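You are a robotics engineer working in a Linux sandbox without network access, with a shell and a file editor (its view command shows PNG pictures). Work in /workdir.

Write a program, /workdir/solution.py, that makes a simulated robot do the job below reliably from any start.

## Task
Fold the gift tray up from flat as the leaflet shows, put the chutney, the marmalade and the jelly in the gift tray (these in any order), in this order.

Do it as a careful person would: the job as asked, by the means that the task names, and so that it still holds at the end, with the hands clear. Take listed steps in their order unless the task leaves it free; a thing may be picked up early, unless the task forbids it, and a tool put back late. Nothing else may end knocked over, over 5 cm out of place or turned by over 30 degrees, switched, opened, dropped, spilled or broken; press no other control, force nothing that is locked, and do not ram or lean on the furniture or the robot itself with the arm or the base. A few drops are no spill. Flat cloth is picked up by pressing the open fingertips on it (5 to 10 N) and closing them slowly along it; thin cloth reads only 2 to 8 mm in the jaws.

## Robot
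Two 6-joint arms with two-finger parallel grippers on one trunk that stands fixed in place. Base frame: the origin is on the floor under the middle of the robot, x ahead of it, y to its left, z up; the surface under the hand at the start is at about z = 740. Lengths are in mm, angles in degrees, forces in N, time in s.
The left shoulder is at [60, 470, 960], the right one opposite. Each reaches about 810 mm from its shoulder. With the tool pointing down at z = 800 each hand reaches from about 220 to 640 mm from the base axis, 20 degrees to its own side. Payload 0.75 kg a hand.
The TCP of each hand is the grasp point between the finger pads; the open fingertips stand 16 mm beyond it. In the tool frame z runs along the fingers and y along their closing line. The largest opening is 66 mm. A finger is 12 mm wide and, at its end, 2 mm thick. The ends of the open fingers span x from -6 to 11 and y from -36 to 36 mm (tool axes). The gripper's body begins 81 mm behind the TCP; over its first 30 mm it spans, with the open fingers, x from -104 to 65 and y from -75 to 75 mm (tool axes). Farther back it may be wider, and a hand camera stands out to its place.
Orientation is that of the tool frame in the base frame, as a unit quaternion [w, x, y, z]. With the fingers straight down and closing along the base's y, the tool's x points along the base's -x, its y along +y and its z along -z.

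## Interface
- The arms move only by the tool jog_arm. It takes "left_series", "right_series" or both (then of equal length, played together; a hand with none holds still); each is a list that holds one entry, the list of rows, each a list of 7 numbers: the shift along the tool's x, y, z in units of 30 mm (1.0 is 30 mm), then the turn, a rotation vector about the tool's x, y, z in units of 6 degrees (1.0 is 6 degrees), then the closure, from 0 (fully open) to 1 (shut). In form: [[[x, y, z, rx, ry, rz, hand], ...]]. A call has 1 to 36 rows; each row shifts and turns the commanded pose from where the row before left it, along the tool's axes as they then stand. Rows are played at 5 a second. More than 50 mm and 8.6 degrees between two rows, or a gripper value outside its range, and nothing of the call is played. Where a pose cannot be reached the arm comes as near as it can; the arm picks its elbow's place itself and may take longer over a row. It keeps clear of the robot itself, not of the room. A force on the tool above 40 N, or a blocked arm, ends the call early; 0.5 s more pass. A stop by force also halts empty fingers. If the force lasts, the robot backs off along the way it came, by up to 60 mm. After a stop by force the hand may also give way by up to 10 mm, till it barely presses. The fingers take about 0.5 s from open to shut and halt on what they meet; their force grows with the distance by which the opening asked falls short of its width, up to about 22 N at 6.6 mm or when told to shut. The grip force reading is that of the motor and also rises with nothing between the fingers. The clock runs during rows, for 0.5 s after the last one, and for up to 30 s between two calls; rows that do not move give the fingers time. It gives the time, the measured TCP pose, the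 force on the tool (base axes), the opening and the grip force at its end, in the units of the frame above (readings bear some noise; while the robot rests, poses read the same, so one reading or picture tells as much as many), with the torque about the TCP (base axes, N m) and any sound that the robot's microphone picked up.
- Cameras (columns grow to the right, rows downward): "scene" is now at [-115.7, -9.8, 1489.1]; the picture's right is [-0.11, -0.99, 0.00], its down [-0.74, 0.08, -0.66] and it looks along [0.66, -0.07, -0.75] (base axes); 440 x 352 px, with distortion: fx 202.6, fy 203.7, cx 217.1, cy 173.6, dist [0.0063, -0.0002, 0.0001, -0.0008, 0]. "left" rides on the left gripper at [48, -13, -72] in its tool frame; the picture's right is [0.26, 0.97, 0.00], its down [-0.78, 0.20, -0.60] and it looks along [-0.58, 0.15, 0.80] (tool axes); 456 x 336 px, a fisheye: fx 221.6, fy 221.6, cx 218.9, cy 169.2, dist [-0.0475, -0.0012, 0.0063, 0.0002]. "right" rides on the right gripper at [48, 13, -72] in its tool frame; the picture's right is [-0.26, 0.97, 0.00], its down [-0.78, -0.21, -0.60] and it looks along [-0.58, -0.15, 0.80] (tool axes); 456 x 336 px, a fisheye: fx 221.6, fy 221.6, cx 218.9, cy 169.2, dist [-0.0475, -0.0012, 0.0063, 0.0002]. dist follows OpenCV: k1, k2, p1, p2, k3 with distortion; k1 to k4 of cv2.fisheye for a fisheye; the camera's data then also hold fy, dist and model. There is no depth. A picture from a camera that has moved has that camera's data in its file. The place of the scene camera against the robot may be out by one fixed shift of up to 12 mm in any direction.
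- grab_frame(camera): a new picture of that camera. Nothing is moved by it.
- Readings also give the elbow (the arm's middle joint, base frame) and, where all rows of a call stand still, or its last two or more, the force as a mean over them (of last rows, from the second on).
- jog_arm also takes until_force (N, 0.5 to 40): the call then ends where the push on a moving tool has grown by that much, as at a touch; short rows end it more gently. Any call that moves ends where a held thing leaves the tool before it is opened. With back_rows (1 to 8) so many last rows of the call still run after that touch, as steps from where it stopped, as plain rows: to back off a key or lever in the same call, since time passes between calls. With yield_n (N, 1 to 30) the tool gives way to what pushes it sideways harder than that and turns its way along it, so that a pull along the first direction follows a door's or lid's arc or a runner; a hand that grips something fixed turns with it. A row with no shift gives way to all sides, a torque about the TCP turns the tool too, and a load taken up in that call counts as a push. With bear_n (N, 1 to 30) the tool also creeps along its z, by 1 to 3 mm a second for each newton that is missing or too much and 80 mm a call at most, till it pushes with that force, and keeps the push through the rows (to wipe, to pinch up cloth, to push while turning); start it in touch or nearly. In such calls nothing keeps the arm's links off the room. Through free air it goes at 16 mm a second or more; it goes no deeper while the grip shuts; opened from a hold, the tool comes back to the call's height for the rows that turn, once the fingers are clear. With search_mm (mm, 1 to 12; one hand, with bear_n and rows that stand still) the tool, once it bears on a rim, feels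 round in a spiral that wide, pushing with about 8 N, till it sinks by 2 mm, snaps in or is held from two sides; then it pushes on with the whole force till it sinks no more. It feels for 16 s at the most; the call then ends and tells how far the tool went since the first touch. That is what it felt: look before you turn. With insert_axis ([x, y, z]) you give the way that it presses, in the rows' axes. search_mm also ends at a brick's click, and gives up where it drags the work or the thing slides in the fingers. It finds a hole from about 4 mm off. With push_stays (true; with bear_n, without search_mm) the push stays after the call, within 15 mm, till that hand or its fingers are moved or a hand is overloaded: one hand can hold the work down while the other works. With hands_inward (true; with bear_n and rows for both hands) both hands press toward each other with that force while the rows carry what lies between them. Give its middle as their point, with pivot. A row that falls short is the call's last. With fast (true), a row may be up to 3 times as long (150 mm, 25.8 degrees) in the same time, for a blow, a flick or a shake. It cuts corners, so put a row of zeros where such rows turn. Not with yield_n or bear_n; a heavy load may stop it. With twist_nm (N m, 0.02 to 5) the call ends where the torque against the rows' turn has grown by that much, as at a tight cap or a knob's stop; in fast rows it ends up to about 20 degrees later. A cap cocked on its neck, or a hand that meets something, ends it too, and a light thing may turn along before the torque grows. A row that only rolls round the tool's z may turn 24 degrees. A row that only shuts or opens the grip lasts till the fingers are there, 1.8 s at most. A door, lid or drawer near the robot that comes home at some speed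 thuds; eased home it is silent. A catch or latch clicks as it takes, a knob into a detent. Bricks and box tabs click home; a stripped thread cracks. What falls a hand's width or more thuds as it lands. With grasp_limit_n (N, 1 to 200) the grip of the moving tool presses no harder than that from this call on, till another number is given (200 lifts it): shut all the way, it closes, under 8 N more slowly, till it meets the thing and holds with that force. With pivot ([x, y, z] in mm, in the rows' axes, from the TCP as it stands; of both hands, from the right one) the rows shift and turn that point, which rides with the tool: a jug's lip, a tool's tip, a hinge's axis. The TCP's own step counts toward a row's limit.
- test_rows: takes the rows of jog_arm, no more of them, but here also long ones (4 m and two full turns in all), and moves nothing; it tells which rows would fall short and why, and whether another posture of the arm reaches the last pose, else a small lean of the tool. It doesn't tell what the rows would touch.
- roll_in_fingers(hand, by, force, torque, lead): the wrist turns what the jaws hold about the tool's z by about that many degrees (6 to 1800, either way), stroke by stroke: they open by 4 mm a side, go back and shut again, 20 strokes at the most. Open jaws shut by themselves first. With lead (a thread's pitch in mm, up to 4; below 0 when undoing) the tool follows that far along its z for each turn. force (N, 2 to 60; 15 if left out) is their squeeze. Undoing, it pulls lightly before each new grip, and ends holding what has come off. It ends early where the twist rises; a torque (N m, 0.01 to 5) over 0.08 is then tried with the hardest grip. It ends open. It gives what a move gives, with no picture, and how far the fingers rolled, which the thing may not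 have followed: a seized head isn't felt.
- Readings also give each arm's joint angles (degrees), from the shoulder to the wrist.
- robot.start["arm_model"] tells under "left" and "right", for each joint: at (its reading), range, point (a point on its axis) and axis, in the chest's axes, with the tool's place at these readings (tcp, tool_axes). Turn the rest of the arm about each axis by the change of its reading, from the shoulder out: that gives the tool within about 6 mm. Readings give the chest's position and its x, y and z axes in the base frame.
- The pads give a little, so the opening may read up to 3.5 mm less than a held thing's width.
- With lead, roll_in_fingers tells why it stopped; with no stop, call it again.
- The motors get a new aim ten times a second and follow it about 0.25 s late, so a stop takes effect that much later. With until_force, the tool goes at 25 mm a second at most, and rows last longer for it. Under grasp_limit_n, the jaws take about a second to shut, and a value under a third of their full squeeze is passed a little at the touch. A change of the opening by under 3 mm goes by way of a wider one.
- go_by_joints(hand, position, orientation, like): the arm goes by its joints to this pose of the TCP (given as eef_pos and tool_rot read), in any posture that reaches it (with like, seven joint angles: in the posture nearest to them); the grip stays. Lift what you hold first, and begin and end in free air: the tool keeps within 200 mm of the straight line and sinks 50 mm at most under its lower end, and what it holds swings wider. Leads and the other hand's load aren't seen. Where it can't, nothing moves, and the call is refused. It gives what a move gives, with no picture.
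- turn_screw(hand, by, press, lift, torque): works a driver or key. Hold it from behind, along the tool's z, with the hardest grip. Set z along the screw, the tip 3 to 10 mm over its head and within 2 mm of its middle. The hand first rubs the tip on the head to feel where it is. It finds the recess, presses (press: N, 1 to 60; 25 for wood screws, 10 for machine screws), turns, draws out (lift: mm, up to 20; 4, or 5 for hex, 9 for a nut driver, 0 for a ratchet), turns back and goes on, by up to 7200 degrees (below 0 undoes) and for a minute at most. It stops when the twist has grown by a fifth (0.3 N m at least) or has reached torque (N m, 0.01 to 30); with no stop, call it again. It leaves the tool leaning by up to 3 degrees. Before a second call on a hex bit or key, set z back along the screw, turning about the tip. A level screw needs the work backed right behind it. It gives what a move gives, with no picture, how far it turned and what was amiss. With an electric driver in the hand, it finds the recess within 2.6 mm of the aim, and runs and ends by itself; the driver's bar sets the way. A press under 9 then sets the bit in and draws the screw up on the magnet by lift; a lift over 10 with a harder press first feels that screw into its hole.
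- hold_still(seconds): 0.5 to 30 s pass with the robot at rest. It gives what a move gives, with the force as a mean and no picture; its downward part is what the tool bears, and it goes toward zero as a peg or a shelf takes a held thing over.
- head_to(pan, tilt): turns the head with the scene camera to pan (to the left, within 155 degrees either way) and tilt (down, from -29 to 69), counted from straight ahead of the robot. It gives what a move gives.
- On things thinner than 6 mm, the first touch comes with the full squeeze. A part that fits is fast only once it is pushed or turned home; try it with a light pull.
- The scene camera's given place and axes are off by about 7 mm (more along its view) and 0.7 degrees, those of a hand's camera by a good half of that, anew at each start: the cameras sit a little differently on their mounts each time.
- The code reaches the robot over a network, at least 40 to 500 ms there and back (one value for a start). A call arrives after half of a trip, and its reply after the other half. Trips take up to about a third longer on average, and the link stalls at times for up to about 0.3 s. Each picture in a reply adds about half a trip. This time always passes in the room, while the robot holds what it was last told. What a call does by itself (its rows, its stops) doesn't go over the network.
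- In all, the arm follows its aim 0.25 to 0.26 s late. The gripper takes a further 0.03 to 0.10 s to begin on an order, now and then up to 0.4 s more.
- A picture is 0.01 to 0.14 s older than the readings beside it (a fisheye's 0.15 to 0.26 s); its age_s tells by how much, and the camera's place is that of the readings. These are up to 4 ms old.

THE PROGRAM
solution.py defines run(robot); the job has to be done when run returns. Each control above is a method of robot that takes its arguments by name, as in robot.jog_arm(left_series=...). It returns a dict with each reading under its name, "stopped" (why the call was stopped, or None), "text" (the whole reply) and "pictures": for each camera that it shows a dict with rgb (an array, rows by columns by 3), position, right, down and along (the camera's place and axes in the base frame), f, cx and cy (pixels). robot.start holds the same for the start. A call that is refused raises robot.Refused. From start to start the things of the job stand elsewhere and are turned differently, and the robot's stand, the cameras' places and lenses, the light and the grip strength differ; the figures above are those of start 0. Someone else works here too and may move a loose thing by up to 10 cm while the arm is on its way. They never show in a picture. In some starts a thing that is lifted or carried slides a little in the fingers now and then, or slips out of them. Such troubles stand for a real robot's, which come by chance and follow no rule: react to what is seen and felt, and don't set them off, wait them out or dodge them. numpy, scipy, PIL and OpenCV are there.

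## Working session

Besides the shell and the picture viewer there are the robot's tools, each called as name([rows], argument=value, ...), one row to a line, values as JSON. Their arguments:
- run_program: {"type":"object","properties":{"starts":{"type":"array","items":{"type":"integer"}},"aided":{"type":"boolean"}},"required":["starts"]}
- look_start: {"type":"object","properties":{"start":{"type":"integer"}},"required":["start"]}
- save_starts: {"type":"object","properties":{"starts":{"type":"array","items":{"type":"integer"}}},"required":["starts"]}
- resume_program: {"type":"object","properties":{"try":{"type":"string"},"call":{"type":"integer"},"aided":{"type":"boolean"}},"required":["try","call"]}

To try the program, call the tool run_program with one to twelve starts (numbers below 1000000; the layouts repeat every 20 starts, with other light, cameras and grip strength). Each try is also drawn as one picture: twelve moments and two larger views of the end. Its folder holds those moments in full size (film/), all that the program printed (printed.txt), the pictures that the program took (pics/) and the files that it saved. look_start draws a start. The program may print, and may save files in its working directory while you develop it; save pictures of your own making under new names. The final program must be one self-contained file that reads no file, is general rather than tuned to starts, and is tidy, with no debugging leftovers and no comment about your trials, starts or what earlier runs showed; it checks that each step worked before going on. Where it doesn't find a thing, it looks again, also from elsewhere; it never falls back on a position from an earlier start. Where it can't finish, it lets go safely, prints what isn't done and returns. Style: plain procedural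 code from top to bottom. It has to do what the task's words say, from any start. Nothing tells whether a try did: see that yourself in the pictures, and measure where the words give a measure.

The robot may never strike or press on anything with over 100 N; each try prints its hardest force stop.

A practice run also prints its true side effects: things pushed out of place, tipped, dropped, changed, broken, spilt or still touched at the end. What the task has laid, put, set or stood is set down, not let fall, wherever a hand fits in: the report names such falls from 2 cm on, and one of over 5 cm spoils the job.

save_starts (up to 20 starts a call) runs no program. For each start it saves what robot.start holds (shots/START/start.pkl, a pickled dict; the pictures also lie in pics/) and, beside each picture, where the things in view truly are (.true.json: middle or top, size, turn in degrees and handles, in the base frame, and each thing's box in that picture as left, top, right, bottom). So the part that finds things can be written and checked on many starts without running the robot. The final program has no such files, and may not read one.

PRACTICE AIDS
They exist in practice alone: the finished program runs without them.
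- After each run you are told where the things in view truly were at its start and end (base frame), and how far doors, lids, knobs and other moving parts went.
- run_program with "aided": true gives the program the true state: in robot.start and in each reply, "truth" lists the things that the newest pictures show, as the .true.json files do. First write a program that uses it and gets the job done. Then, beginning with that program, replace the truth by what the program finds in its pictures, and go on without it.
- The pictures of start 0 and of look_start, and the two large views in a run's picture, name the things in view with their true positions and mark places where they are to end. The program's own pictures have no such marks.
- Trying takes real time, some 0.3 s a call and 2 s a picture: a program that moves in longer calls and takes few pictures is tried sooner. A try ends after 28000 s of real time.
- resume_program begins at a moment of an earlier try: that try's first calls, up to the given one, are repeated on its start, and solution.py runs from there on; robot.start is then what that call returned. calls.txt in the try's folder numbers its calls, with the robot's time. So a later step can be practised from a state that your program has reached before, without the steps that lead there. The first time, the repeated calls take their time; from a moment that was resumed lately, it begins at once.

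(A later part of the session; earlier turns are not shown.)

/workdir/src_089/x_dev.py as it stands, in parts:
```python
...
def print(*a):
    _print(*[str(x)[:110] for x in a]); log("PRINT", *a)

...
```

run_program(starts=[501,503,504,505,506,508,509,512,515,516,517,518])

```text
start 501: the program ran to its end; ended at 874 s after 344 calls; force stops 1, the hardest at 40 N; side effects: none; picture: runs/090_start501/film.png
truly, at the start (base frame, mm): gift tray middle [450.0, -56.0, 741.0], turned -52.0 degrees; chutney middle [508.0, 376.0, 771.0], turned -123.0 degrees; gift tray inside top [454.0, -53.0, 743.0], turned -52.0 degrees; marmalade middle [412.0, -390.0, 771.0], turned 8.0 degrees; jelly middle [584.0, -380.0, 771.0], turned -107.0 degrees; gift tray front wall middle [386.0, -106.0, 741.0], turned to -0.0 degrees (shut 90.0, open 0.0); gift tray right front ear middle [475.0, -218.0, 741.0], turned to 0.0 degrees (shut 90.0, open 0.0); gift tray left inner wall middle [331.0, 98.0, 741.0], turned to -0.0 degrees (shut 90.0, open 0.0); gift tray left wall top middle [346.0, 78.0, 741.0], turned to -0.0 degrees (shut 90.0, open 0.0); gift tray left front ear middle [299.0, 8.0, 741.0], turned to -0.0 degrees (shut 90.0, open 0.0); gift tray left outer wall middle [362.0, 57.0, 741.0], turned to 0.0 degrees (shut 90.0, open 0.0); gift tray right outer wall middle [539.0, -169.0, 741.0], turned to 0.0 degrees (shut 90.0, open 0.0); gift tray right wall top middle [555.0, -189.0, 741.0], turned to -0.0 degrees (shut 90.0, open 0.0); gift tray left back ear middle [426.0, 106.0, 741.0], turned to 0.0 degrees (shut 90.0, open 0.0); gift tray right inner wall middle [570.0, -209.0, 741.0], turned to -0.0 degrees (shut 90.0, open 0.0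); gift tray back wall middle [515.0, -6.0, 741.0], turned to -0.0 degrees (shut 90.0, open 0.0)
truly, at the end (base frame, mm): gift tray middle [399.0, 4.0, 741.0], turned -90.0 degrees; chutney middle [398.0, 71.0, 774.0], turned 171.0 degrees; gift tray inside top [403.0, 4.0, 743.0], turned -90.0 degrees; marmalade middle [402.0, 6.0, 774.0], turned 74.0 degrees; jelly middle [403.0, -61.0, 774.0], turned -52.0 degrees; gift tray left wall top middle [398.0, 121.0, 786.0], turned to 89.9 degrees (shut 90.0, open 0.0); gift tray right wall top middle [400.0, -114.0, 786.0], turned to 90.3 degrees (shut 90.0, open 0.0); gift tray left front ear middle [364.0, 121.0, 763.0], turned to 89.5 degrees (shut 90.0, open 0.0); gift tray left outer wall middle [398.0, 125.0, 764.0], turned to 89.3 degrees (shut 90.0, open 0.0); gift tray right outer wall middle [400.0, -117.0, 764.0], turned to 89.3 degrees (shut 90.0, open 0.0); gift tray left inner wall middle [398.0, 118.0, 764.0], turned to 89.2 degrees (shut 90.0, open 0.0); gift tray right inner wall middle [400.0, -110.0, 764.0], turned to 88.8 degrees (shut 90.0, open 0.0); gift tray right back ear middle [434.0, -114.0, 763.0], turned to 89.5 degrees (shut 90.0, open 0.0)
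truly, parts that move: gift tray front wall turns from 90 (shut) to 0 (open) degrees: -0 at the start, -0 to 160.3 on the way, 89.3 at the end; gift tray right front ear turns from 90 (shut) to 0 (open) degrees: 0 at the start, -76.5 to 163.4 on the way, 89.5 at the end; gift tray left inner wall turns from 90 (shut) to 0 (open) degrees: -0 at the start, -0 to 109.2 on the way, 89.2 at the end; gift tray left wall top turns from 90 (shut) to 0 (open) degrees: -0 at the start, -0.4 to 98.5 on the way, 89.9 at the end; gift tray left front ear turns from 90 (shut) to 0 (open) degrees: -0 at the start, -76.5 to 172 on the way, 89.5 at the end; gift tray left outer wall turns from 90 (shut) to 0 (open) degrees: 0 at the start, -0.1 to 90.6 on the way, 89.3 at the end; gift tray right outer wall turns from 90 (shut) to 0 (open) degrees: 0 at the start, 0 to 90.3 on the way, 89.3 at the end; gift tray right wall top turns from 90 (shut) to 0 (open) degrees: -0 at the start, -0.1 to 99.2 on the way, 90.3 at the end
raise the far wall: stopped in row 22 (right hand): the force on the tool passed its limit at 40 N (the readings are from after the stop); the commanded pose is now the measured one
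The tray is folded and holds the three jars.

start 503: the program ran to its end; ended at 814 s after 304 calls; force stops 0; side effects: none; picture: runs/090_start503/film.png
truly, at the start (base frame, mm): gift tray middle [407.0, -39.0, 741.0], turned 117.0 degrees; chutney middle [293.0, 260.0, 771.0], turned 179.0 degrees; gift tray inside top [403.0, -41.0, 743.0], turned 117.0 degrees; marmalade middle [399.0, -308.0, 771.0], turned -144.0 degrees; jelly middle [621.0, -387.0, 771.0], turned 175.0 degrees; gift tray right outer wall middle [342.0, 89.0, 741.0], turned to 0.0 degrees (shut 90.0, open 0.0); gift tray right wall top middle [330.0, 112.0, 741.0], turned to -0.0 degrees (shut 90.0, open 0.0); gift tray left back ear middle [400.0, -203.0, 741.0], turned to 0.0 degrees (shut 90.0, open 0.0); gift tray right inner wall middle [319.0, 134.0, 741.0], turned to -0.0 degrees (shut 90.0, open 0.0); gift tray right front ear middle [414.0, 124.0, 741.0], turned to 0.0 degrees (shut 90.0, open 0.0); gift tray right back ear middle [271.0, 52.0, 741.0], turned to -0.0 degrees (shut 90.0, open 0.0); gift tray left outer wall middle [472.0, -167.0, 741.0], turned to 0.0 degrees (shut 90.0, open 0.0); gift tray left wall top middle [483.0, -190.0, 741.0], turned to -0.0 degrees (shut 90.0, open 0.0); gift tray left inner wall middle [495.0, -213.0, 741.0], turned to -0.0 degrees (shut 90.0, open 0.0); gift tray back wall middle [334.0, -76.0, 741.0], turned to -0.0 degrees (shut 90.0, open 0.0); gift tray front wall middle [480.0, -2.0, 741.0], turned to -0.0 degrees (shut 90.0, open 0.0)
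truly, at the end (base frame, mm): gift tray middle [389.0, 3.0, 741.0], turned 97.0 degrees; chutney middle [382.0, 69.0, 774.0], turned 171.0 degrees; gift tray inside top [385.0, 2.0, 743.0], turned 97.0 degrees; marmalade middle [388.0, 9.0, 774.0], turned -113.0 degrees; jelly middle [394.0, -64.0, 774.0], turned -125.0 degrees; gift tray right wall top middle [373.0, 119.0, 786.0], turned to 89.2 degrees (shut 90.0, open 0.0); gift tray right outer wall middle [373.0, 123.0, 764.0], turned to 89.3 degrees (shut 90.0, open 0.0); gift tray right back ear middle [340.0, 115.0, 763.0], turned to 89.5 degrees (shut 90.0, open 0.0); gift tray right inner wall middle [374.0, 116.0, 764.0], turned to 89.9 degrees (shut 90.0, open 0.0); gift tray left wall top middle [404.0, -114.0, 786.0], turned to 91.4 degrees (shut 90.0, open 0.0); gift tray left back ear middle [370.0, -118.0, 763.0], turned to 89.5 degrees (shut 90.0, open 0.0); gift tray left outer wall middle [404.0, -117.0, 764.0], turned to 89.3 degrees (shut 90.0, open 0.0); gift tray left inner wall middle [403.0, -110.0, 764.0], turned to 87.6 degrees (shut 90.0, open 0.0); gift tray left front ear middle [438.0, -110.0, 764.0], turned to 89.5 degrees (shut 90.0, open 0.0)
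truly, parts that move: gift tray right outer wall turns from 90 (shut) to 0 (open) degrees: 0 at the start, -0.1 to 90.5 on the way, 89.3 at the end; gift tray right wall top turns from 90 (shut) to 0 (open) degrees: -0 at the start, -0 to 98.1 on the way, 89.2 at the end; gift tray left back ear turns from 90 (shut) to 0 (open) degrees: 0 at the start, -76 to 163.7 on the way, 89.5 at the end; gift tray right inner wall turns from 90 (shut) to 0 (open) degrees: -0 at the start, -0 to 110.3 on the way, 89.9 at the end; gift tray right front ear turns from 90 (shut) to 0 (open) degrees: 0 at the start, -74.4 to 172 on the way, 89.5 at the end; gift tray right back ear turns from 90 (shut) to 0 (open) degrees: -0 at the start, -76 to 167.4 on the way, 89.5 at the end; gift tray left outer wall turns from 90 (shut) to 0 (open) degrees: 0 at the start, 0 to 90.4 on the way, 89.3 at the end; gift tray left wall top turns from 90 (shut) to 0 (open) degrees: -0 at the start, -0 to 99.1 on the way, 91.4 at the end
The tray is folded and holds the three jars.

start 504: the program ran to its end; ended at 1004 s after 358 calls; force stops 1, the hardest at 40 N; side effects: none; picture: runs/090_start504/film.png
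truly, at the start (base frame, mm): gift tray middle [472.0, -29.0, 741.0], turned 74.0 degrees; chutney middle [328.0, 214.0, 771.0], turned 34.0 degrees; gift tray inside top [468.0, -27.0, 743.0], turned 74.0 degrees; marmalade middle [350.0, -242.0, 771.0], turned -160.0 degrees; jelly middle [558.0, -338.0, 771.0], turned -43.0 degrees; gift tray left inner wall middle [420.0, -216.0, 741.0], turned to -0.0 degrees (shut 90.0, open 0.0); gift tray left wall top middle [426.0, -192.0, 741.0], turned to -0.0 degrees (shut 90.0, open 0.0); gift tray left outer wall middle [433.0, -167.0, 741.0], turned to 0.0 degrees (shut 90.0, open 0.0); gift tray left front ear middle [511.0, -188.0, 741.0], turned to -0.0 degrees (shut 90.0, open 0.0); gift tray back wall middle [393.0, -7.0, 741.0], turned to -0.0 degrees (shut 90.0, open 0.0); gift tray left back ear middle [356.0, -145.0, 741.0], turned to 0.0 degrees (shut 90.0, open 0.0); gift tray right back ear middle [433.0, 131.0, 741.0], turned to -0.0 degrees (shut 90.0, open 0.0); gift tray right outer wall middle [510.0, 110.0, 741.0], turned to 0.0 degrees (shut 90.0, open 0.0); gift tray right wall top middle [517.0, 135.0, 741.0], turned to -0.0 degrees (shut 90.0, open 0.0); gift tray front wall middle [551.0, -50.0, 741.0], turned to -0.0 degrees (shut 90.0, open 0.0); gift tray right inner wall middle [524.0, 159.0, 741.0], turned to -0.0 degrees (shut 90.0, open 0.0)
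truly, at the end (base frame, mm): gift tray middle [399.0, 8.0, 741.0], turned 87.0 degrees; chutney middle [408.0, 74.0, 774.0], turned 16.0 degrees; gift tray inside top [395.0, 8.0, 743.0], turned 87.0 degrees; marmalade middle [399.0, -59.0, 774.0], turned -152.0 degrees; jelly middle [402.0, 8.0, 774.0], turned -5.0 degrees; gift tray right wall top middle [405.0, 126.0, 786.0], turned to 90.6 degrees (shut 90.0, open 0.0); gift tray right outer wall middle [406.0, 129.0, 764.0], turned to 89.3 degrees (shut 90.0, open 0.0); gift tray left wall top middle [392.0, -110.0, 786.0], turned to 90.7 degrees (shut 90.0, open 0.0); gift tray right inner wall middle [405.0, 122.0, 764.0], turned to 88.4 degrees (shut 90.0, open 0.0); gift tray left outer wall middle [392.0, -113.0, 764.0], turned to 89.3 degrees (shut 90.0, open 0.0); gift tray right front ear middle [440.0, 123.0, 764.0], turned to 89.5 degrees (shut 90.0, open 0.0); gift tray left inner wall middle [392.0, -106.0, 764.0], turned to 88.4 degrees (shut 90.0, open 0.0); gift tray left front ear middle [427.0, -111.0, 764.0], turned to 89.5 degrees (shut 90.0, open 0.0)
truly, parts that move: gift tray left inner wall turns from 90 (shut) to 0 (open) degrees: -0 at the start, -0 to 101.8 on the way, 88.4 at the end; gift tray left wall top turns from 90 (shut) to 0 (open) degrees: -0 at the start, -0.1 to 99 on the way, 90.7 at the end; gift tray left outer wall turns from 90 (shut) to 0 (open) degrees: 0 at the start, 0 to 90.5 on the way, 89.3 at the end; gift tray left front ear turns from 90 (shut) to 0 (open) degrees: -0 at the start, -26.2 to 172 on the way, 89.5 at the end; gift tray back wall turns from 90 (shut) to 0 (open) degrees: -0 at the start, -0 to 160.7 on the way, 89.5 at the end; gift tray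 left back ear turns from 90 (shut) to 0 (open) degrees: 0 at the start, -77.5 to 162.5 on the way, 89.5 at the end; gift tray right back ear turns from 90 (shut) to 0 (open) degrees: -0 at the start, -77.5 to 166.2 on the way, 89.5 at the end; gift tray right outer wall turns from 90 (shut) to 0 (open) degrees: 0 at the start, 0 to 90.5 on the way, 89.3 at the end
raise the near wall: stopped in row 20 (right hand): the force on the tool passed its limit at 40 N (the readings are from after the stop); the commanded pose is now the measured one
The tray is folded and holds the three jars.

start 505: the program ran to its end; ended at 781 s after 331 calls; force stops 0; side effects: none; picture: runs/090_start505/film.png
truly, at the start (base frame, mm): gift tray middle [503.0, 22.0, 741.0], turned -79.0 degrees; chutney middle [574.0, 400.0, 771.0], turned 115.0 degrees; gift tray inside top [507.0, 23.0, 743.0], turned -79.0 degrees; marmalade middle [320.0, 33.0, 771.0], turned 25.0 degrees; jelly middle [353.0, -216.0, 771.0], turned -105.0 degrees; gift tray right front ear middle [452.0, -134.0, 741.0], turned to 0.0 degrees (shut 90.0, open 0.0); gift tray front wall middle [423.0, 6.0, 741.0], turned to -0.0 degrees (shut 90.0, open 0.0); gift tray right outer wall middle [531.0, -119.0, 741.0], turned to 0.0 degrees (shut 90.0, open 0.0); gift tray right wall top middle [536.0, -144.0, 741.0], turned to -0.0 degrees (shut 90.0, open 0.0); gift tray left front ear middle [396.0, 146.0, 741.0], turned to -0.0 degrees (shut 90.0, open 0.0); gift tray right inner wall middle [541.0, -169.0, 741.0], turned to -0.0 degrees (shut 90.0, open 0.0); gift tray left inner wall middle [464.0, 213.0, 741.0], turned to -0.0 degrees (shut 90.0, open 0.0); gift tray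 left wall top middle [469.0, 188.0, 741.0], turned to -0.0 degrees (shut 90.0, open 0.0); gift tray left outer wall middle [475.0, 162.0, 741.0], turned to 0.0 degrees (shut 90.0, open 0.0); gift tray right back ear middle [610.0, -103.0, 741.0], turned to -0.0 degrees (shut 90.0, open 0.0); gift tray left back ear middle [553.0, 178.0, 741.0], turned to 0.0 degrees (shut 90.0, open 0.0)
truly, at the end (base frame, mm): gift tray middle [418.0, 13.0, 741.0], turned -86.0 degrees; chutney middle [411.0, 80.0, 774.0], turned 30.0 degrees; gift tray inside top [422.0, 13.0, 743.0], turned -86.0 degrees; marmalade middle [422.0, 15.0, 774.0], turned 62.0 degrees; jelly middle [428.0, -54.0, 774.0], turned -67.0 degrees; gift tray left wall top middle [410.0, 130.0, 786.0], turned to 89.1 degrees (shut 90.0, open 0.0); gift tray left outer wall middle [410.0, 134.0, 764.0], turned to 89.3 degrees (shut 90.0, open 0.0); gift tray left inner wall middle [411.0, 127.0, 764.0], turned to 90.0 degrees (shut 90.0, open 0.0); gift tray right wall top middle [426.0, -105.0, 786.0], turned to 90.0 degrees (shut 90.0, open 0.0); gift tray right front ear middle [393.0, -107.0, 763.0], turned to 89.5 degrees (shut 90.0, open 0.0); gift tray right outer wall middle [427.0, -108.0, 764.0], turned to 89.3 degrees (shut 90.0, open 0.0); gift tray right inner wall middle [426.0, -101.0, 764.0], turned to 89.1 degrees (shut 90.0, open 0.0); gift tray right back ear middle [461.0, -102.0, 764.0], turned to 89.5 degrees (shut 90.0, open 0.0)
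truly, parts that move: gift tray right front ear turns from 90 (shut) to 0 (open) degrees: 0 at the start, -77.8 to 172 on the way, 89.5 at the end; gift tray front wall turns from 90 (shut) to 0 (open) degrees: -0 at the start, -0.1 to 160.7 on the way, 89.1 at the end; gift tray right outer wall turns from 90 (shut) to 0 (open) degrees: 0 at the start, 0 to 90.5 on the way, 89.3 at the end; gift tray right wall top turns from 90 (shut) to 0 (open) degrees: -0 at the start, -0 to 98.9 on the way, 90 at the end; gift tray left front ear turns from 90 (shut) to 0 (open) degrees: -0 at the start, -77.8 to 169.4 on the way, 89.5 at the end; gift tray right inner wall turns from 90 (shut) to 0 (open) degrees: -0 at the start, -0 to 108.5 on the way, 89.1 at the end; gift tray left inner wall turns from 90 (shut) to 0 (open) degrees: -0 at the start, -0 to 110.1 on the way, 90 at the end; gift tray left wall top turns from 90 (shut) to 0 (open) degrees: -0 at the start, -0 to 98.8 on the way, 89.1 at the end
The tray is folded and holds the three jars.

start 506: the program ran to its end; ended at 925 s after 388 calls; force stops 0; side effects: none; picture: runs/090_start506/film.png
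truly, at the start (base frame, mm): gift tray middle [388.0, 51.0, 741.0], turned 126.0 degrees; chutney middle [293.0, 298.0, 771.0], turned 166.0 degrees; gift tray inside top [385.0, 48.0, 743.0], turned 126.0 degrees; marmalade middle [549.0, -215.0, 771.0], turned 114.0 degrees; jelly middle [401.0, -390.0, 771.0], turned 1.0 degrees; gift tray left back ear middle [406.0, -112.0, 741.0], turned to 0.0 degrees (shut 90.0, open 0.0); gift tray back wall middle [322.0, 3.0, 741.0], turned to -0.0 degrees (shut 90.0, open 0.0); gift tray right back ear middle [239.0, 120.0, 741.0], turned to -0.0 degrees (shut 90.0, open 0.0); gift tray right outer wall middle [304.0, 167.0, 741.0], turned to 0.0 degrees (shut 90.0, open 0.0); gift tray left outer wall middle [472.0, -66.0, 741.0], turned to 0.0 degrees (shut 90.0, open 0.0); gift tray right wall top middle [289.0, 188.0, 741.0], turned to -0.0 degrees (shut 90.0, open 0.0); gift tray left wall top middle [487.0, -87.0, 741.0], turned to -0.0 degrees (shut 90.0, open 0.0); gift tray right inner wall middle [274.0, 209.0, 741.0], turned to -0.0 degrees (shut 90.0, open 0.0); gift tray left inner wall middle [502.0, -107.0, 741.0], turned to -0.0 degrees (shut 90.0, open 0.0); gift tray right front ear middle [370.0, 214.0, 741.0], turned to 0.0 degrees (shut 90.0, open 0.0); gift tray front wall middle [454.0, 98.0, 741.0], turned to -0.0 degrees (shut 90.0, open 0.0)
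truly, at the end (base frame, mm): gift tray middle [406.0, 8.0, 741.0], turned 89.0 degrees; chutney middle [410.0, 73.0, 774.0], turned 130.0 degrees; gift tray inside top [402.0, 8.0, 743.0], turned 89.0 degrees; marmalade middle [406.0, 9.0, 774.0], turned 142.0 degrees; jelly middle [409.0, -58.0, 774.0], turned 39.0 degrees; gift tray right wall top middle [409.0, 126.0, 786.0], turned to 89.9 degrees (shut 90.0, open 0.0); gift tray right back ear middle [375.0, 126.0, 763.0], turned to 89.5 degrees (shut 90.0, open 0.0); gift tray right outer wall middle [409.0, 129.0, 764.0], turned to 89.3 degrees (shut 90.0, open 0.0); gift tray left wall top middle [403.0, -110.0, 786.0], turned to 89.3 degrees (shut 90.0, open 0.0); gift tray right inner wall middle [409.0, 122.0, 764.0], turned to 89.1 degrees (shut 90.0, open 0.0); gift tray left outer wall middle [403.0, -113.0, 764.0], turned to 89.3 degrees (shut 90.0, open 0.0); gift tray left inner wall middle [403.0, -106.0, 764.0], turned to 89.8 degrees (shut 90.0, open 0.0); gift tray left front ear middle [437.0, -111.0, 764.0], turned to 89.5 degrees (shut 90.0, open 0.0)
truly, parts that move: gift tray left back ear turns from 90 (shut) to 0 (open) degrees: 0 at the start, -77.8 to 166.7 on the way, 89.5 at the end; gift tray back wall turns from 90 (shut) to 0 (open) degrees: -0 at the start, -0 to 160.7 on the way, 88.7 at the end; gift tray right back ear turns from 90 (shut) to 0 (open) degrees: -0 at the start, -77.8 to 164.5 on the way, 89.5 at the end; gift tray right outer wall turns from 90 (shut) to 0 (open) degrees: 0 at the start, 0 to 90.6 on the way, 89.3 at the end; gift tray left outer wall turns from 90 (shut) to 0 (open) degrees: 0 at the start, -0.1 to 90.4 on the way, 89.3 at the end; gift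 tray right wall top turns from 90 (shut) to 0 (open) degrees: -0 at the start, -0 to 98.6 on the way, 89.9 at the end; gift tray left wall top turns from 90 (shut) to 0 (open) degrees: -0 at the start, -0 to 99.1 on the way, 89.3 at the end; gift tray right inner wall turns from 90 (shut) to 0 (open) degrees: -0 at the start, -0 to 110.2 on the way, 89.1 at the end
loosen the left end: not done yet
loosen the left end: not done yet
The tray is folded and holds the three jars.

start 508: the program ran to its end; ended at 878 s after 362 calls; force stops 2, the hardest at 40 N; side effects: none; picture: runs/090_start508/film.png
truly, at the start (base frame, mm): gift tray middle [487.0, -43.0, 741.0], turned 97.0 degrees; chutney middle [372.0, 349.0, 771.0], turned 8.0 degrees; gift tray inside top [483.0, -44.0, 743.0], turned 97.0 degrees; marmalade middle [537.0, -311.0, 771.0], turned 26.0 degrees; jelly middle [322.0, -186.0, 771.0], turned -89.0 degrees; gift tray right back ear middle [390.0, 89.0, 741.0], turned to -0.0 degrees (shut 90.0, open 0.0); gift tray left back ear middle [425.0, -195.0, 741.0], turned to 0.0 degrees (shut 90.0, open 0.0); gift tray right outer wall middle [469.0, 99.0, 741.0], turned to 0.0 degrees (shut 90.0, open 0.0); gift tray right wall top middle [466.0, 125.0, 741.0], turned to -0.0 degrees (shut 90.0, open 0.0); gift tray right inner wall middle [463.0, 150.0, 741.0], turned to -0.0 degrees (shut 90.0, open 0.0); gift tray back wall middle [406.0, -53.0, 741.0], turned to -0.0 degrees (shut 90.0, open 0.0); gift tray left outer wall middle [505.0, -186.0, 741.0], turned to 0.0 degrees (shut 90.0, open 0.0); gift tray left wall top middle [508.0, -212.0, 741.0], turned to -0.0 degrees (shut 90.0, open 0.0); gift tray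 left inner wall middle [511.0, -237.0, 741.0], turned to -0.0 degrees (shut 90.0, open 0.0); gift tray right front ear middle [549.0, 108.0, 741.0], turned to 0.0 degrees (shut 90.0, open 0.0); gift tray left front ear middle [584.0, -175.0, 741.0], turned to -0.0 degrees (shut 90.0, open 0.0)
truly, at the end (base frame, mm): gift tray middle [395.0, 1.0, 741.0], turned 97.0 degrees; chutney middle [390.0, 66.0, 774.0], turned -20.0 degrees; gift tray inside top [391.0, 0.0, 743.0], turned 97.0 degrees; marmalade middle [398.0, -1.0, 774.0], turned 60.0 degrees; jelly middle [407.0, -66.0, 774.0], turned -72.0 degrees; gift tray right wall top middle [381.0, 118.0, 786.0], turned to 94.2 degrees (shut 90.0, open 0.0); gift tray left wall top middle [409.0, -116.0, 786.0], turned to 92.0 degrees (shut 90.0, open 0.0); gift tray right outer wall middle [381.0, 121.0, 764.0], turned to 89.4 degrees (shut 90.0, open 0.0); gift tray right back ear middle [348.0, 114.0, 763.0], turned to 89.5 degrees (shut 90.0, open 0.0); gift tray left outer wall middle [410.0, -119.0, 764.0], turned to 89.3 degrees (shut 90.0, open 0.0); gift tray right inner wall middle [382.0, 114.0, 764.0], turned to 84.9 degrees (shut 90.0, open 0.0); gift tray left inner wall middle [409.0, -112.0, 764.0], turned to 87.1 degrees (shut 90.0, open 0.0); gift tray left front ear middle [444.0, -112.0, 764.0], turned to 89.5 degrees (shut 90.0, open 0.0)
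truly, parts that move: gift tray right back ear turns from 90 (shut) to 0 (open) degrees: -0 at the start, -76.3 to 161.6 on the way, 89.5 at the end; gift tray left back ear turns from 90 (shut) to 0 (open) degrees: 0 at the start, -76.3 to 164.9 on the way, 89.5 at the end; gift tray right outer wall turns from 90 (shut) to 0 (open) degrees: 0 at the start, 0 to 90.5 on the way, 89.4 at the end; gift tray right wall top turns from 90 (shut) to 0 (open) degrees: -0 at the start, -0 to 98.6 on the way, 94.2 at the end; gift tray right inner wall turns from 90 (shut) to 0 (open) degrees: -0 at the start, -0 to 109.5 on the way, 84.9 at the end; gift tray back wall turns from 90 (shut) to 0 (open) degrees: -0 at the start, -0 to 160.2 on the way, 89.4 at the end; gift tray left outer wall turns from 90 (shut) to 0 (open) degrees: 0 at the start, 0 to 89.9 on the way, 89.3 at the end; gift tray left wall top turns from 90 (shut) to 0 (open) degrees: -0 at the start, -0.1 to 98.4 on the way, 92 at the end
loosen the far wall: not done yet
raise the far wall: stopped in row 5 (right hand): the force on the tool passed its limit at 40 N (the readings are from after the stop); the commanded pose is now the measured one
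roll the left end in: stopped in row 4 (right hand): the force on the tool passed its limit at 40 N (the readings are from after the stop); the commanded pose is now the measured one
The tray is folded and holds the three jars.

start 509: the program ran to its end; ended at 783 s after 328 calls; force stops 0; side effects: none; picture: runs/090_start509/film.png
truly, at the start (base frame, mm): gift tray middle [414.0, -152.0, 741.0], turned -87.0 degrees; chutney middle [370.0, 199.0, 771.0], turned -56.0 degrees; gift tray inside top [418.0, -152.0, 743.0], turned -87.0 degrees; marmalade middle [429.0, -459.0, 771.0], turned -95.0 degrees; jelly middle [551.0, -465.0, 771.0], turned -159.0 degrees; gift tray left front ear middle [326.0, -14.0, 741.0], turned to -0.0 degrees (shut 90.0, open 0.0); gift tray left outer wall middle [406.0, -9.0, 741.0], turned to 0.0 degrees (shut 90.0, open 0.0); gift tray left wall top middle [404.0, 17.0, 741.0], turned to -0.0 degrees (shut 90.0, open 0.0); gift tray left inner wall middle [403.0, 42.0, 741.0], turned to -0.0 degrees (shut 90.0, open 0.0); gift tray right inner wall middle [424.0, -347.0, 741.0], turned to -0.0 degrees (shut 90.0, open 0.0); gift tray front wall middle [332.0, -157.0, 741.0], turned to -0.0 degrees (shut 90.0, open 0.0); gift tray right wall top middle [423.0, -322.0, 741.0], turned to -0.0 degrees (shut 90.0, open 0.0); gift tray right front ear middle [341.0, -300.0, 741.0], turned to 0.0 degrees (shut 90.0, open 0.0); gift tray right outer wall middle [421.0, -296.0, 741.0], turned to 0.0 degrees (shut 90.0, open 0.0); gift tray left back ear middle [486.0, -5.0, 741.0], turned to 0.0 degrees (shut 90.0, open 0.0); gift tray right back ear middle [502.0, -291.0, 741.0], turned to -0.0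 degrees (shut 90.0, open 0.0)
truly, at the end (base frame, mm): gift tray middle [393.0, 8.0, 741.0], turned -90.0 degrees; chutney middle [395.0, 75.0, 774.0], turned -81.0 degrees; gift tray inside top [397.0, 8.0, 743.0], turned -90.0 degrees; marmalade middle [395.0, 12.0, 774.0], turned -43.0 degrees; jelly middle [398.0, -58.0, 774.0], turned -110.0 degrees; gift tray left wall top middle [392.0, 126.0, 786.0], turned to 89.7 degrees (shut 90.0, open 0.0); gift tray left front ear middle [358.0, 126.0, 763.0], turned to 89.5 degrees (shut 90.0, open 0.0); gift tray left outer wall middle [392.0, 129.0, 764.0], turned to 89.3 degrees (shut 90.0, open 0.0); gift tray left inner wall middle [392.0, 122.0, 764.0], turned to 89.4 degrees (shut 90.0, open 0.0); gift tray right wall top middle [393.0, -110.0, 786.0], turned to 89.6 degrees (shut 90.0, open 0.0); gift tray left back ear middle [427.0, 126.0, 764.0], turned to 89.5 degrees (shut 90.0, open 0.0); gift tray right outer wall middle [393.0, -113.0, 764.0], turned to 89.3 degrees (shut 90.0, open 0.0); gift tray right inner wall middle [393.0, -106.0, 764.0], turned to 89.5 degrees (shut 90.0, open 0.0); gift tray right back ear middle [428.0, -109.0, 764.0], turned to 89.5 degrees (shut 90.0, open 0.0)
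truly, parts that move: gift tray left front ear turns from 90 (shut) to 0 (open) degrees: -0 at the start, -77.5 to 165.6 on the way, 89.5 at the end; gift tray left outer wall turns from 90 (shut) to 0 (open) degrees: 0 at the start, 0 to 89.9 on the way, 89.3 at the end; gift tray left wall top turns from 90 (shut) to 0 (open) degrees: -0 at the start, -0.2 to 98.4 on the way, 89.7 at the end; gift tray left inner wall turns from 90 (shut) to 0 (open) degrees: -0 at the start, -0.1 to 109.2 on the way, 89.4 at the end; gift tray right inner wall turns from 90 (shut) to 0 (open) degrees: -0 at the start, -0 to 110.3 on the way, 89.5 at the end; gift tray front wall turns from 90 (shut) to 0 (open) degrees: -0 at the start, -0 to 160.6 on the way, 88.2 at the end; gift tray right wall top turns from 90 (shut) to 0 (open) degrees: -0 at the start, -0 to 98.6 on the way, 89.6 at the end; gift tray right front ear turns from 90 (shut) to 0 (open) degrees: 0 at the start, -77.5 to 162.5 on the way, 89.5 at the end
The tray is folded and holds the three jars.

start 512: the program ran to its end; ended at 776 s after 317 calls; force stops 0; side effects: none; picture: runs/090_start512/film.png
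truly, at the start (base frame, mm): gift tray middle [406.0, 22.0, 741.0], turned 86.0 degrees; chutney middle [444.0, 457.0, 771.0], turned -142.0 degrees; gift tray inside top [402.0, 22.0, 743.0], turned 86.0 degrees; marmalade middle [474.0, -204.0, 771.0], turned -97.0 degrees; jelly middle [297.0, -173.0, 771.0], turned -104.0 degrees; gift tray left back ear middle [315.0, -115.0, 741.0], turned to 0.0 degrees (shut 90.0, open 0.0); gift tray left wall top middle [393.0, -147.0, 741.0], turned to -0.0 degrees (shut 90.0, open 0.0); gift tray left outer wall middle [395.0, -121.0, 741.0], turned to 0.0 degrees (shut 90.0, open 0.0); gift tray left inner wall middle [391.0, -172.0, 741.0], turned to -0.0 degrees (shut 90.0, open 0.0); gift tray right back ear middle [336.0, 170.0, 741.0], turned to -0.0 degrees (shut 90.0, open 0.0); gift tray left front ear middle [475.0, -127.0, 741.0], turned to -0.0 degrees (shut 90.0, open 0.0); gift tray right outer wall middle [417.0, 165.0, 741.0], turned to 0.0 degrees (shut 90.0, open 0.0); gift tray right wall top middle [418.0, 191.0, 741.0], turned to -0.0 degrees (shut 90.0, open 0.0); gift tray right inner wall middle [420.0, 216.0, 741.0], turned to -0.0 degrees (shut 90.0, open 0.0); gift tray back wall middle [324.0, 28.0, 741.0], turned to -0.0 degrees (shut 90.0, open 0.0); gift tray right front ear middle [497.0, 158.0, 741.0], turned to 0.0 degrees (shut 90.0, open 0.0)
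truly, at the end (base frame, mm): gift tray middle [394.0, 3.0, 741.0], turned 86.0 degrees; chutney middle [400.0, 69.0, 774.0], turned 155.0 degrees; gift tray inside top [390.0, 3.0, 743.0], turned 86.0 degrees; marmalade middle [395.0, 4.0, 774.0], turned -76.0 degrees; jelly middle [391.0, -64.0, 774.0], turned -104.0 degrees; gift tray left wall top middle [385.0, -115.0, 786.0], turned to 89.3 degrees (shut 90.0, open 0.0); gift tray right wall top middle [402.0, 120.0, 786.0], turned to 90.9 degrees (shut 90.0, open 0.0); gift tray right back ear middle [369.0, 122.0, 763.0], turned to 89.5 degrees (shut 90.0, open 0.0); gift tray left outer wall middle [385.0, -118.0, 764.0], turned to 89.3 degrees (shut 90.0, open 0.0); gift tray right outer wall middle [403.0, 123.0, 764.0], turned to 89.3 degrees (shut 90.0, open 0.0); gift tray left inner wall middle [385.0, -111.0, 764.0], turned to 89.7 degrees (shut 90.0, open 0.0); gift tray right inner wall middle [402.0, 116.0, 764.0], turned to 88.2 degrees (shut 90.0, open 0.0); gift tray left front ear middle [420.0, -117.0, 764.0], turned to 89.5 degrees (shut 90.0, open 0.0); gift tray right front ear middle [437.0, 117.0, 764.0], turned to 89.5 degrees (shut 90.0, open 0.0)
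truly, parts that move: gift tray left back ear turns from 90 (shut) to 0 (open) degrees: 0 at the start, -77.6 to 166.1 on the way, 89.5 at the end; gift tray left wall top turns from 90 (shut) to 0 (open) degrees: -0 at the start, -0 to 98.9 on the way, 89.3 at the end; gift tray left outer wall turns from 90 (shut) to 0 (open) degrees: 0 at the start, 0 to 90.5 on the way, 89.3 at the end; gift tray left inner wall turns from 90 (shut) to 0 (open) degrees: -0 at the start, -0 to 108.8 on the way, 89.7 at the end; gift tray right back ear turns from 90 (shut) to 0 (open) degrees: -0 at the start, -77.6 to 171.6 on the way, 89.5 at the end; gift tray left front ear turns from 90 (shut) to 0 (open) degrees: -0 at the start, -76.1 to 172 on the way, 89.5 at the end; gift tray right outer wall turns from 90 (shut) to 0 (open) degrees: 0 at the start, 0 to 90.6 on the way, 89.3 at the end; gift tray right wall top turns from 90 (shut) to 0 (open) degrees: -0 at the start, -0 to 98.7 on the way, 90.9 at the end
The tray is folded and holds the three jars.

start 515: the program ran to its end; ended at 978 s after 410 calls; force stops 2, the hardest at 40 N; side effects: none; picture: runs/090_start515/film.png
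truly, at the start (base frame, mm): gift tray middle [392.0, -14.0, 741.0], turned -107.0 degrees; chutney middle [304.0, 237.0, 771.0], turned -129.0 degrees; gift tray inside top [396.0, -16.0, 743.0], turned -107.0 degrees; marmalade middle [354.0, -274.0, 771.0], turned 20.0 degrees; jelly middle [582.0, -399.0, 771.0], turned 78.0 degrees; gift tray left front ear middle [359.0, 146.0, 741.0], turned to -0.0 degrees (shut 90.0, open 0.0); gift tray front wall middle [314.0, 10.0, 741.0], turned to -0.0 degrees (shut 90.0, open 0.0); gift tray left outer wall middle [435.0, 122.0, 741.0], turned to 0.0 degrees (shut 90.0, open 0.0); gift tray left wall top middle [443.0, 147.0, 741.0], turned to -0.0 degrees (shut 90.0, open 0.0); gift tray left inner wall middle [451.0, 171.0, 741.0], turned to -0.0 degrees (shut 90.0, open 0.0); gift tray left back ear middle [512.0, 98.0, 741.0], turned to 0.0 degrees (shut 90.0, open 0.0); gift tray back wall middle [470.0, -39.0, 741.0], turned to -0.0 degrees (shut 90.0, open 0.0); gift tray right inner wall middle [334.0, -200.0, 741.0], turned to -0.0 degrees (shut 90.0, open 0.0); gift tray right back ear middle [426.0, -175.0, 741.0], turned to -0.0 degrees (shut 90.0, open 0.0); gift tray right wall top middle [341.0, -176.0, 741.0], turned to -0.0 degrees (shut 90.0, open 0.0); gift tray right outer wall middle [349.0, -151.0, 741.0], turned to 0.0 degrees (shut 90.0, open 0.0)
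truly, at the end (base frame, mm): gift tray middle [385.0, 0.0, 741.0], turned -91.0 degrees; chutney middle [387.0, 68.0, 774.0], turned -134.0 degrees; gift tray inside top [389.0, 0.0, 743.0], turned -91.0 degrees; marmalade middle [389.0, -1.0, 774.0], turned 43.0 degrees; jelly middle [386.0, -70.0, 774.0], turned 121.0 degrees; gift tray right wall top middle [383.0, -118.0, 786.0], turned to 89.4 degrees (shut 90.0, open 0.0); gift tray left wall top middle [387.0, 118.0, 786.0], turned to 91.1 degrees (shut 90.0, open 0.0); gift tray right outer wall middle [383.0, -121.0, 764.0], turned to 89.3 degrees (shut 90.0, open 0.0); gift tray left front ear middle [353.0, 118.0, 763.0], turned to 89.5 degrees (shut 90.0, open 0.0); gift tray left outer wall middle [387.0, 121.0, 764.0], turned to 89.3 degrees (shut 90.0, open 0.0); gift tray right inner wall middle [383.0, -114.0, 764.0], turned to 89.7 degrees (shut 90.0, open 0.0); gift tray left inner wall middle [387.0, 114.0, 764.0], turned to 88.0 degrees (shut 90.0, open 0.0); gift tray right back ear middle [418.0, -118.0, 764.0], turned to 89.5 degrees (shut 90.0, open 0.0); gift tray left back ear middle [421.0, 117.0, 764.0], turned to 89.5 degrees (shut 90.0, open 0.0)
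truly, parts that move: gift tray left front ear turns from 90 (shut) to 0 (open) degrees: -0 at the start, -77.9 to 164.7 on the way, 89.5 at the end; gift tray front wall turns from 90 (shut) to 0 (open) degrees: -0 at the start, -0 to 160.7 on the way, 88.5 at the end; gift tray left outer wall turns from 90 (shut) to 0 (open) degrees: 0 at the start, 0 to 90.6 on the way, 89.3 at the end; gift tray left wall top turns from 90 (shut) to 0 (open) degrees: -0 at the start, -0 to 98.1 on the way, 91.1 at the end; gift tray left inner wall turns from 90 (shut) to 0 (open) degrees: -0 at the start, -0 to 109.4 on the way, 88 at the end; gift tray left back ear turns from 90 (shut) to 0 (open) degrees: 0 at the start, -75.7 to 172 on the way, 89.5 at the end; gift tray back wall turns from 90 (shut) to 0 (open) degrees: -0 at the start, -0 to 160.4 on the way, 87 at the end; gift tray right inner wall turns from 90 (shut) to 0 (open) degrees: -0 at the start, -0 to 109.7 on the way, 89.7 at the end
raise the far wall: not done yet
raise the far wall: stopped in row 20 (right hand): the force on the tool passed its limit at 40 N (the readings are from after the stop); the commanded pose is now the measured one
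raise the far wall: stopped in row 3 (right hand): the force on the tool passed its limit at 40 N (the readings are from after the stop); the commanded pose is now the measured one
The tray is folded and holds the three jars.

start 516: the program ran to its end; ended at 985 s after 363 calls; force stops 0; side effects: none; picture: runs/090_start516/film.png
truly, at the start (base frame, mm): gift tray middle [479.0, -101.0, 741.0], turned -90.0 degrees; chutney middle [476.0, 433.0, 771.0], turned 82.0 degrees; gift tray inside top [483.0, -101.0, 743.0], turned -90.0 degrees; marmalade middle [663.0, -235.0, 771.0], turned 56.0 degrees; jelly middle [519.0, -345.0, 771.0], turned 169.0 degrees; gift tray right front ear middle [397.0, -243.0, 741.0], turned to 0.0 degrees (shut 90.0, open 0.0); gift tray front wall middle [397.0, -100.0, 741.0], turned to -0.0 degrees (shut 90.0, open 0.0); gift tray right outer wall middle [478.0, -244.0, 741.0], turned to 0.0 degrees (shut 90.0, open 0.0); gift tray right wall top middle [478.0, -270.0, 741.0], turned to -0.0 degrees (shut 90.0, open 0.0); gift tray left front ear middle [399.0, 43.0, 741.0], turned to -0.0 degrees (shut 90.0, open 0.0); gift tray right inner wall middle [477.0, -295.0, 741.0], turned to -0.0 degrees (shut 90.0, open 0.0); gift tray right back ear middle [558.0, -244.0, 741.0], turned to -0.0 degrees (shut 90.0, open 0.0); gift tray left outer wall middle [479.0, 43.0, 741.0], turned to 0.0 degrees (shut 90.0, open 0.0); gift tray left wall top middle [479.0, 69.0, 741.0], turned to -0.0 degrees (shut 90.0, open 0.0); gift tray back wall middle [560.0, -101.0, 741.0], turned to -0.0 degrees (shut 90.0, open 0.0); gift tray left inner wall middle [480.0, 94.0, 741.0], turned to -0.0 degrees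 (shut 90.0, open 0.0)
truly, at the end (base frame, mm): gift tray middle [423.0, 4.0, 741.0], turned -92.0 degrees; chutney middle [422.0, 69.0, 774.0], turned 7.0 degrees; gift tray inside top [427.0, 4.0, 743.0], turned -92.0 degrees; marmalade middle [423.0, 9.0, 774.0], turned 85.0 degrees; jelly middle [419.0, -63.0, 774.0], turned -143.0 degrees; gift tray right wall top middle [419.0, -113.0, 787.0], turned to 88.7 degrees (shut 90.0, open 0.0); gift tray left wall top middle [428.0, 122.0, 786.0], turned to 91.5 degrees (shut 90.0, open 0.0); gift tray right outer wall middle [419.0, -117.0, 764.0], turned to 89.3 degrees (shut 90.0, open 0.0); gift tray left outer wall middle [428.0, 125.0, 764.0], turned to 89.3 degrees (shut 90.0, open 0.0); gift tray right inner wall middle [419.0, -110.0, 765.0], turned to 90.4 degrees (shut 90.0, open 0.0); gift tray left inner wall middle [427.0, 118.0, 764.0], turned to 87.6 degrees (shut 90.0, open 0.0)
truly, parts that move: gift tray right front ear turns from 90 (shut) to 0 (open) degrees: 0 at the start, -77.8 to 165.8 on the way, 89.5 at the end; gift tray front wall turns from 90 (shut) to 0 (open) degrees: -0 at the start, -0.1 to 160.6 on the way, 90 at the end; gift tray right outer wall turns from 90 (shut) to 0 (open) degrees: 0 at the start, 0 to 90.1 on the way, 89.3 at the end; gift tray right wall top turns from 90 (shut) to 0 (open) degrees: -0 at the start, -0 to 99.2 on the way, 88.7 at the end; gift tray left front ear turns from 90 (shut) to 0 (open) degrees: -0 at the start, -77.8 to 161.8 on the way, 89.5 at the end; gift tray right inner wall turns from 90 (shut) to 0 (open) degrees: -0 at the start, -0 to 108.6 on the way, 90.4 at the end; gift tray right back ear turns from 90 (shut) to 0 (open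) degrees: -0 at the start, -74.7 to 172 on the way, 89.5 at the end; gift tray left outer wall turns from 90 (shut) to 0 (open) degrees: 0 at the start, 0 to 90.5 on the way, 89.3 at the end
put the marmalade in: the marmalade is too far off for this grip
The tray is folded and holds the three jars.

start 517: the program ran to its end; ended at 894 s after 366 calls; force stops 0; side effects: none; picture: runs/090_start517/film.png
truly, at the start (base frame, mm): gift tray middle [400.0, -179.0, 741.0], turned -81.0 degrees; chutney middle [277.0, 164.0, 771.0], turned 142.0 degrees; gift tray inside top [404.0, -179.0, 743.0], turned -81.0 degrees; marmalade middle [341.0, -452.0, 771.0], turned 168.0 degrees; jelly middle [499.0, -424.0, 771.0], turned 30.0 degrees; gift tray left front ear middle [298.0, -51.0, 741.0], turned to -0.0 degrees (shut 90.0, open 0.0); gift tray left outer wall middle [377.0, -38.0, 741.0], turned to 0.0 degrees (shut 90.0, open 0.0); gift tray left wall top middle [373.0, -12.0, 741.0], turned to -0.0 degrees (shut 90.0, open 0.0); gift tray left inner wall middle [368.0, 13.0, 741.0], turned to -0.0 degrees (shut 90.0, open 0.0); gift tray right front ear middle [344.0, -333.0, 741.0], turned to 0.0 degrees (shut 90.0, open 0.0); gift tray front wall middle [320.0, -193.0, 741.0], turned to -0.0 degrees (shut 90.0, open 0.0); gift tray right wall top middle [428.0, -346.0, 741.0], turned to -0.0 degrees (shut 90.0, open 0.0); gift tray right outer wall middle [423.0, -321.0, 741.0], turned to 0.0 degrees (shut 90.0, open 0.0); gift tray right inner wall middle [432.0, -371.0, 741.0], turned to -0.0 degrees (shut 90.0, open 0.0); gift tray left back ear middle [456.0, -25.0, 741.0], turned to 0.0 degrees (shut 90.0, open 0.0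); gift tray right back ear middle [503.0, -307.0, 741.0], turned to -0.0 degrees (shut 90.0, open 0.0)
truly, at the end (base frame, mm): gift tray middle [388.0, 4.0, 741.0], turned -86.0 degrees; chutney middle [386.0, 69.0, 774.0], turned 145.0 degrees; gift tray inside top [392.0, 4.0, 743.0], turned -86.0 degrees; marmalade middle [391.0, 3.0, 774.0], turned 173.0 degrees; jelly middle [393.0, -63.0, 774.0], turned 75.0 degrees; gift tray left wall top middle [380.0, 121.0, 786.0], turned to 92.1 degrees (shut 90.0, open 0.0); gift tray right wall top middle [395.0, -114.0, 786.0], turned to 90.7 degrees (shut 90.0, open 0.0); gift tray left front ear middle [347.0, 119.0, 763.0], turned to 89.5 degrees (shut 90.0, open 0.0); gift tray left outer wall middle [380.0, 124.0, 764.0], turned to 89.3 degrees (shut 90.0, open 0.0); gift tray left inner wall middle [381.0, 117.0, 764.0], turned to 87.0 degrees (shut 90.0, open 0.0); gift tray right outer wall middle [395.0, -117.0, 764.0], turned to 89.3 degrees (shut 90.0, open 0.0); gift tray right inner wall middle [395.0, -110.0, 764.0], turned to 88.4 degrees (shut 90.0, open 0.0); gift tray right back ear middle [430.0, -112.0, 764.0], turned to 89.5 degrees (shut 90.0, open 0.0)
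truly, parts that move: gift tray left front ear turns from 90 (shut) to 0 (open) degrees: -0 at the start, -78 to 172 on the way, 89.5 at the end; gift tray left outer wall turns from 90 (shut) to 0 (open) degrees: 0 at the start, 0 to 89.9 on the way, 89.3 at the end; gift tray left wall top turns from 90 (shut) to 0 (open) degrees: -0 at the start, -0.2 to 98.3 on the way, 92.1 at the end; gift tray left inner wall turns from 90 (shut) to 0 (open) degrees: -0 at the start, -0.3 to 107 on the way, 87 at the end; gift tray right front ear turns from 90 (shut) to 0 (open) degrees: 0 at the start, -78 to 166.8 on the way, 89.5 at the end; gift tray front wall turns from 90 (shut) to 0 (open) degrees: -0 at the start, -0 to 160.7 on the way, 89.1 at the end; gift tray right wall top turns from 90 (shut) to 0 (open) degrees: -0 at the start, -0 to 98.4 on the way, 90.7 at the end; gift tray right outer wall turns from 90 (shut) to 0 (open) degrees: 0 at the start, 0 to 90 on the way, 89.3 at the end
The tray is folded and holds the three jars.

start 518: the program ran to its end; ended at 840 s after 351 calls; force stops 0; side effects: none; picture: runs/090_start518/film.png
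truly, at the start (base frame, mm): gift tray middle [411.0, -18.0, 741.0], turned 106.0 degrees; chutney middle [375.0, 279.0, 771.0], turned -169.0 degrees; gift tray inside top [407.0, -19.0, 743.0], turned 106.0 degrees; marmalade middle [282.0, -239.0, 771.0], turned -169.0 degrees; jelly middle [401.0, -390.0, 771.0], turned -66.0 degrees; gift tray right outer wall middle [371.0, 120.0, 741.0], turned to 0.0 degrees (shut 90.0, open 0.0); gift tray right back ear middle [294.0, 97.0, 741.0], turned to -0.0 degrees (shut 90.0, open 0.0); gift tray right wall top middle [364.0, 145.0, 741.0], turned to -0.0 degrees (shut 90.0, open 0.0); gift tray back wall middle [332.0, -40.0, 741.0], turned to -0.0 degrees (shut 90.0, open 0.0); gift tray right inner wall middle [356.0, 169.0, 741.0], turned to -0.0 degrees (shut 90.0, open 0.0); gift tray right front ear middle [448.0, 142.0, 741.0], turned to 0.0 degrees (shut 90.0, open 0.0); gift tray front wall middle [489.0, 5.0, 741.0], turned to -0.0 degrees (shut 90.0, open 0.0); gift tray left inner wall middle [465.0, -205.0, 741.0], turned to -0.0 degrees (shut 90.0, open 0.0); gift tray left back ear middle [374.0, -177.0, 741.0], turned to 0.0 degrees (shut 90.0, open 0.0); gift tray left wall top middle [458.0, -180.0, 741.0], turned to -0.0 degrees (shut 90.0, open 0.0); gift tray left outer wall middle [451.0, -155.0, 741.0], turned to 0.0 degrees (shut 90.0, open 0.0)
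truly, at the end (base frame, mm): gift tray middle [392.0, 3.0, 741.0], turned 93.0 degrees; chutney middle [387.0, 68.0, 774.0], turned 175.0 degrees; gift tray inside top [388.0, 3.0, 743.0], turned 93.0 degrees; marmalade middle [396.0, 6.0, 774.0], turned -158.0 degrees; jelly middle [398.0, -62.0, 774.0], turned -27.0 degrees; gift tray right wall top middle [385.0, 121.0, 786.0], turned to 92.0 degrees (shut 90.0, open 0.0); gift tray left wall top middle [399.0, -115.0, 786.0], turned to 90.9 degrees (shut 90.0, open 0.0); gift tray right back ear middle [351.0, 119.0, 764.0], turned to 89.5 degrees (shut 90.0, open 0.0); gift tray left outer wall middle [399.0, -118.0, 764.0], turned to 89.3 degrees (shut 90.0, open 0.0); gift tray right outer wall middle [385.0, 124.0, 764.0], turned to 89.3 degrees (shut 90.0, open 0.0); gift tray left inner wall middle [399.0, -111.0, 764.0], turned to 88.2 degrees (shut 90.0, open 0.0); gift tray right inner wall middle [386.0, 117.0, 764.0], turned to 87.1 degrees (shut 90.0, open 0.0); gift tray left front ear middle [434.0, -112.0, 764.0], turned to 89.5 degrees (shut 90.0, open 0.0)
truly, parts that move: gift tray right outer wall turns from 90 (shut) to 0 (open) degrees: 0 at the start, 0 to 90.6 on the way, 89.3 at the end; gift tray right back ear turns from 90 (shut) to 0 (open) degrees: -0 at the start, -77.4 to 165.4 on the way, 89.5 at the end; gift tray right wall top turns from 90 (shut) to 0 (open) degrees: -0 at the start, -0 to 98.8 on the way, 92 at the end; gift tray back wall turns from 90 (shut) to 0 (open) degrees: -0 at the start, -0 to 160.6 on the way, 87.7 at the end; gift tray right inner wall turns from 90 (shut) to 0 (open) degrees: -0 at the start, -0 to 109.9 on the way, 87.1 at the end; gift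 tray right front ear turns from 90 (shut) to 0 (open) degrees: 0 at the start, -69.2 to 172 on the way, 89.5 at the end; gift tray front wall turns from 90 (shut) to 0 (open) degrees: -0 at the start, -0 to 159.2 on the way, 86 at the end; gift tray left inner wall turns from 90 (shut) to 0 (open) degrees: -0 at the start, -0 to 103.6 on the way, 88.2 at the end
loosen the far wall: not done yet
The tray is folded and holds the three jars.
```

```bash
cd /workdir; ls runs/090_start508/film; python3 - <<'E'
from PIL import Image, ImageDraw
import glob
fs=sorted(glob.glob('runs/090_*/film.png'))
print([Image.open(f).size for f in fs][:2])
for f in sorted(glob.glob('runs/090_start508/film/*')): print(f, Image.open(f).size)
E
```

```text
00_0s.png
01_43s.png
02_75s.png
03_130s.png
04_188s.png
05_287s.png
06_376s.png
07_530s.png
08_603s.png
09_690s.png
10_777s.png
11_878s.png
[(1280, 1000), (1280, 1000)]
runs/090_start508/film/00_0s.png (640, 400)
runs/090_start508/film/01_43s.png (640, 400)
runs/090_start508/film/02_75s.png (640, 400)
runs/090_start508/film/03_130s.png (640, 400)
runs/090_start508/film/04_188s.png (640, 400)
runs/090_start508/film/05_287s.png (640, 400)
runs/090_start508/film/06_376s.png (640, 400)
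runs/090_start508/film/07_530s.png (640, 400)
runs/090_start508/film/08_603s.png (640, 400)
runs/090_start508/film/09_690s.png (640, 400)
runs/090_start508/film/10_777s.png (640, 400)
runs/090_start508/film/11_878s.png (640, 400)
```

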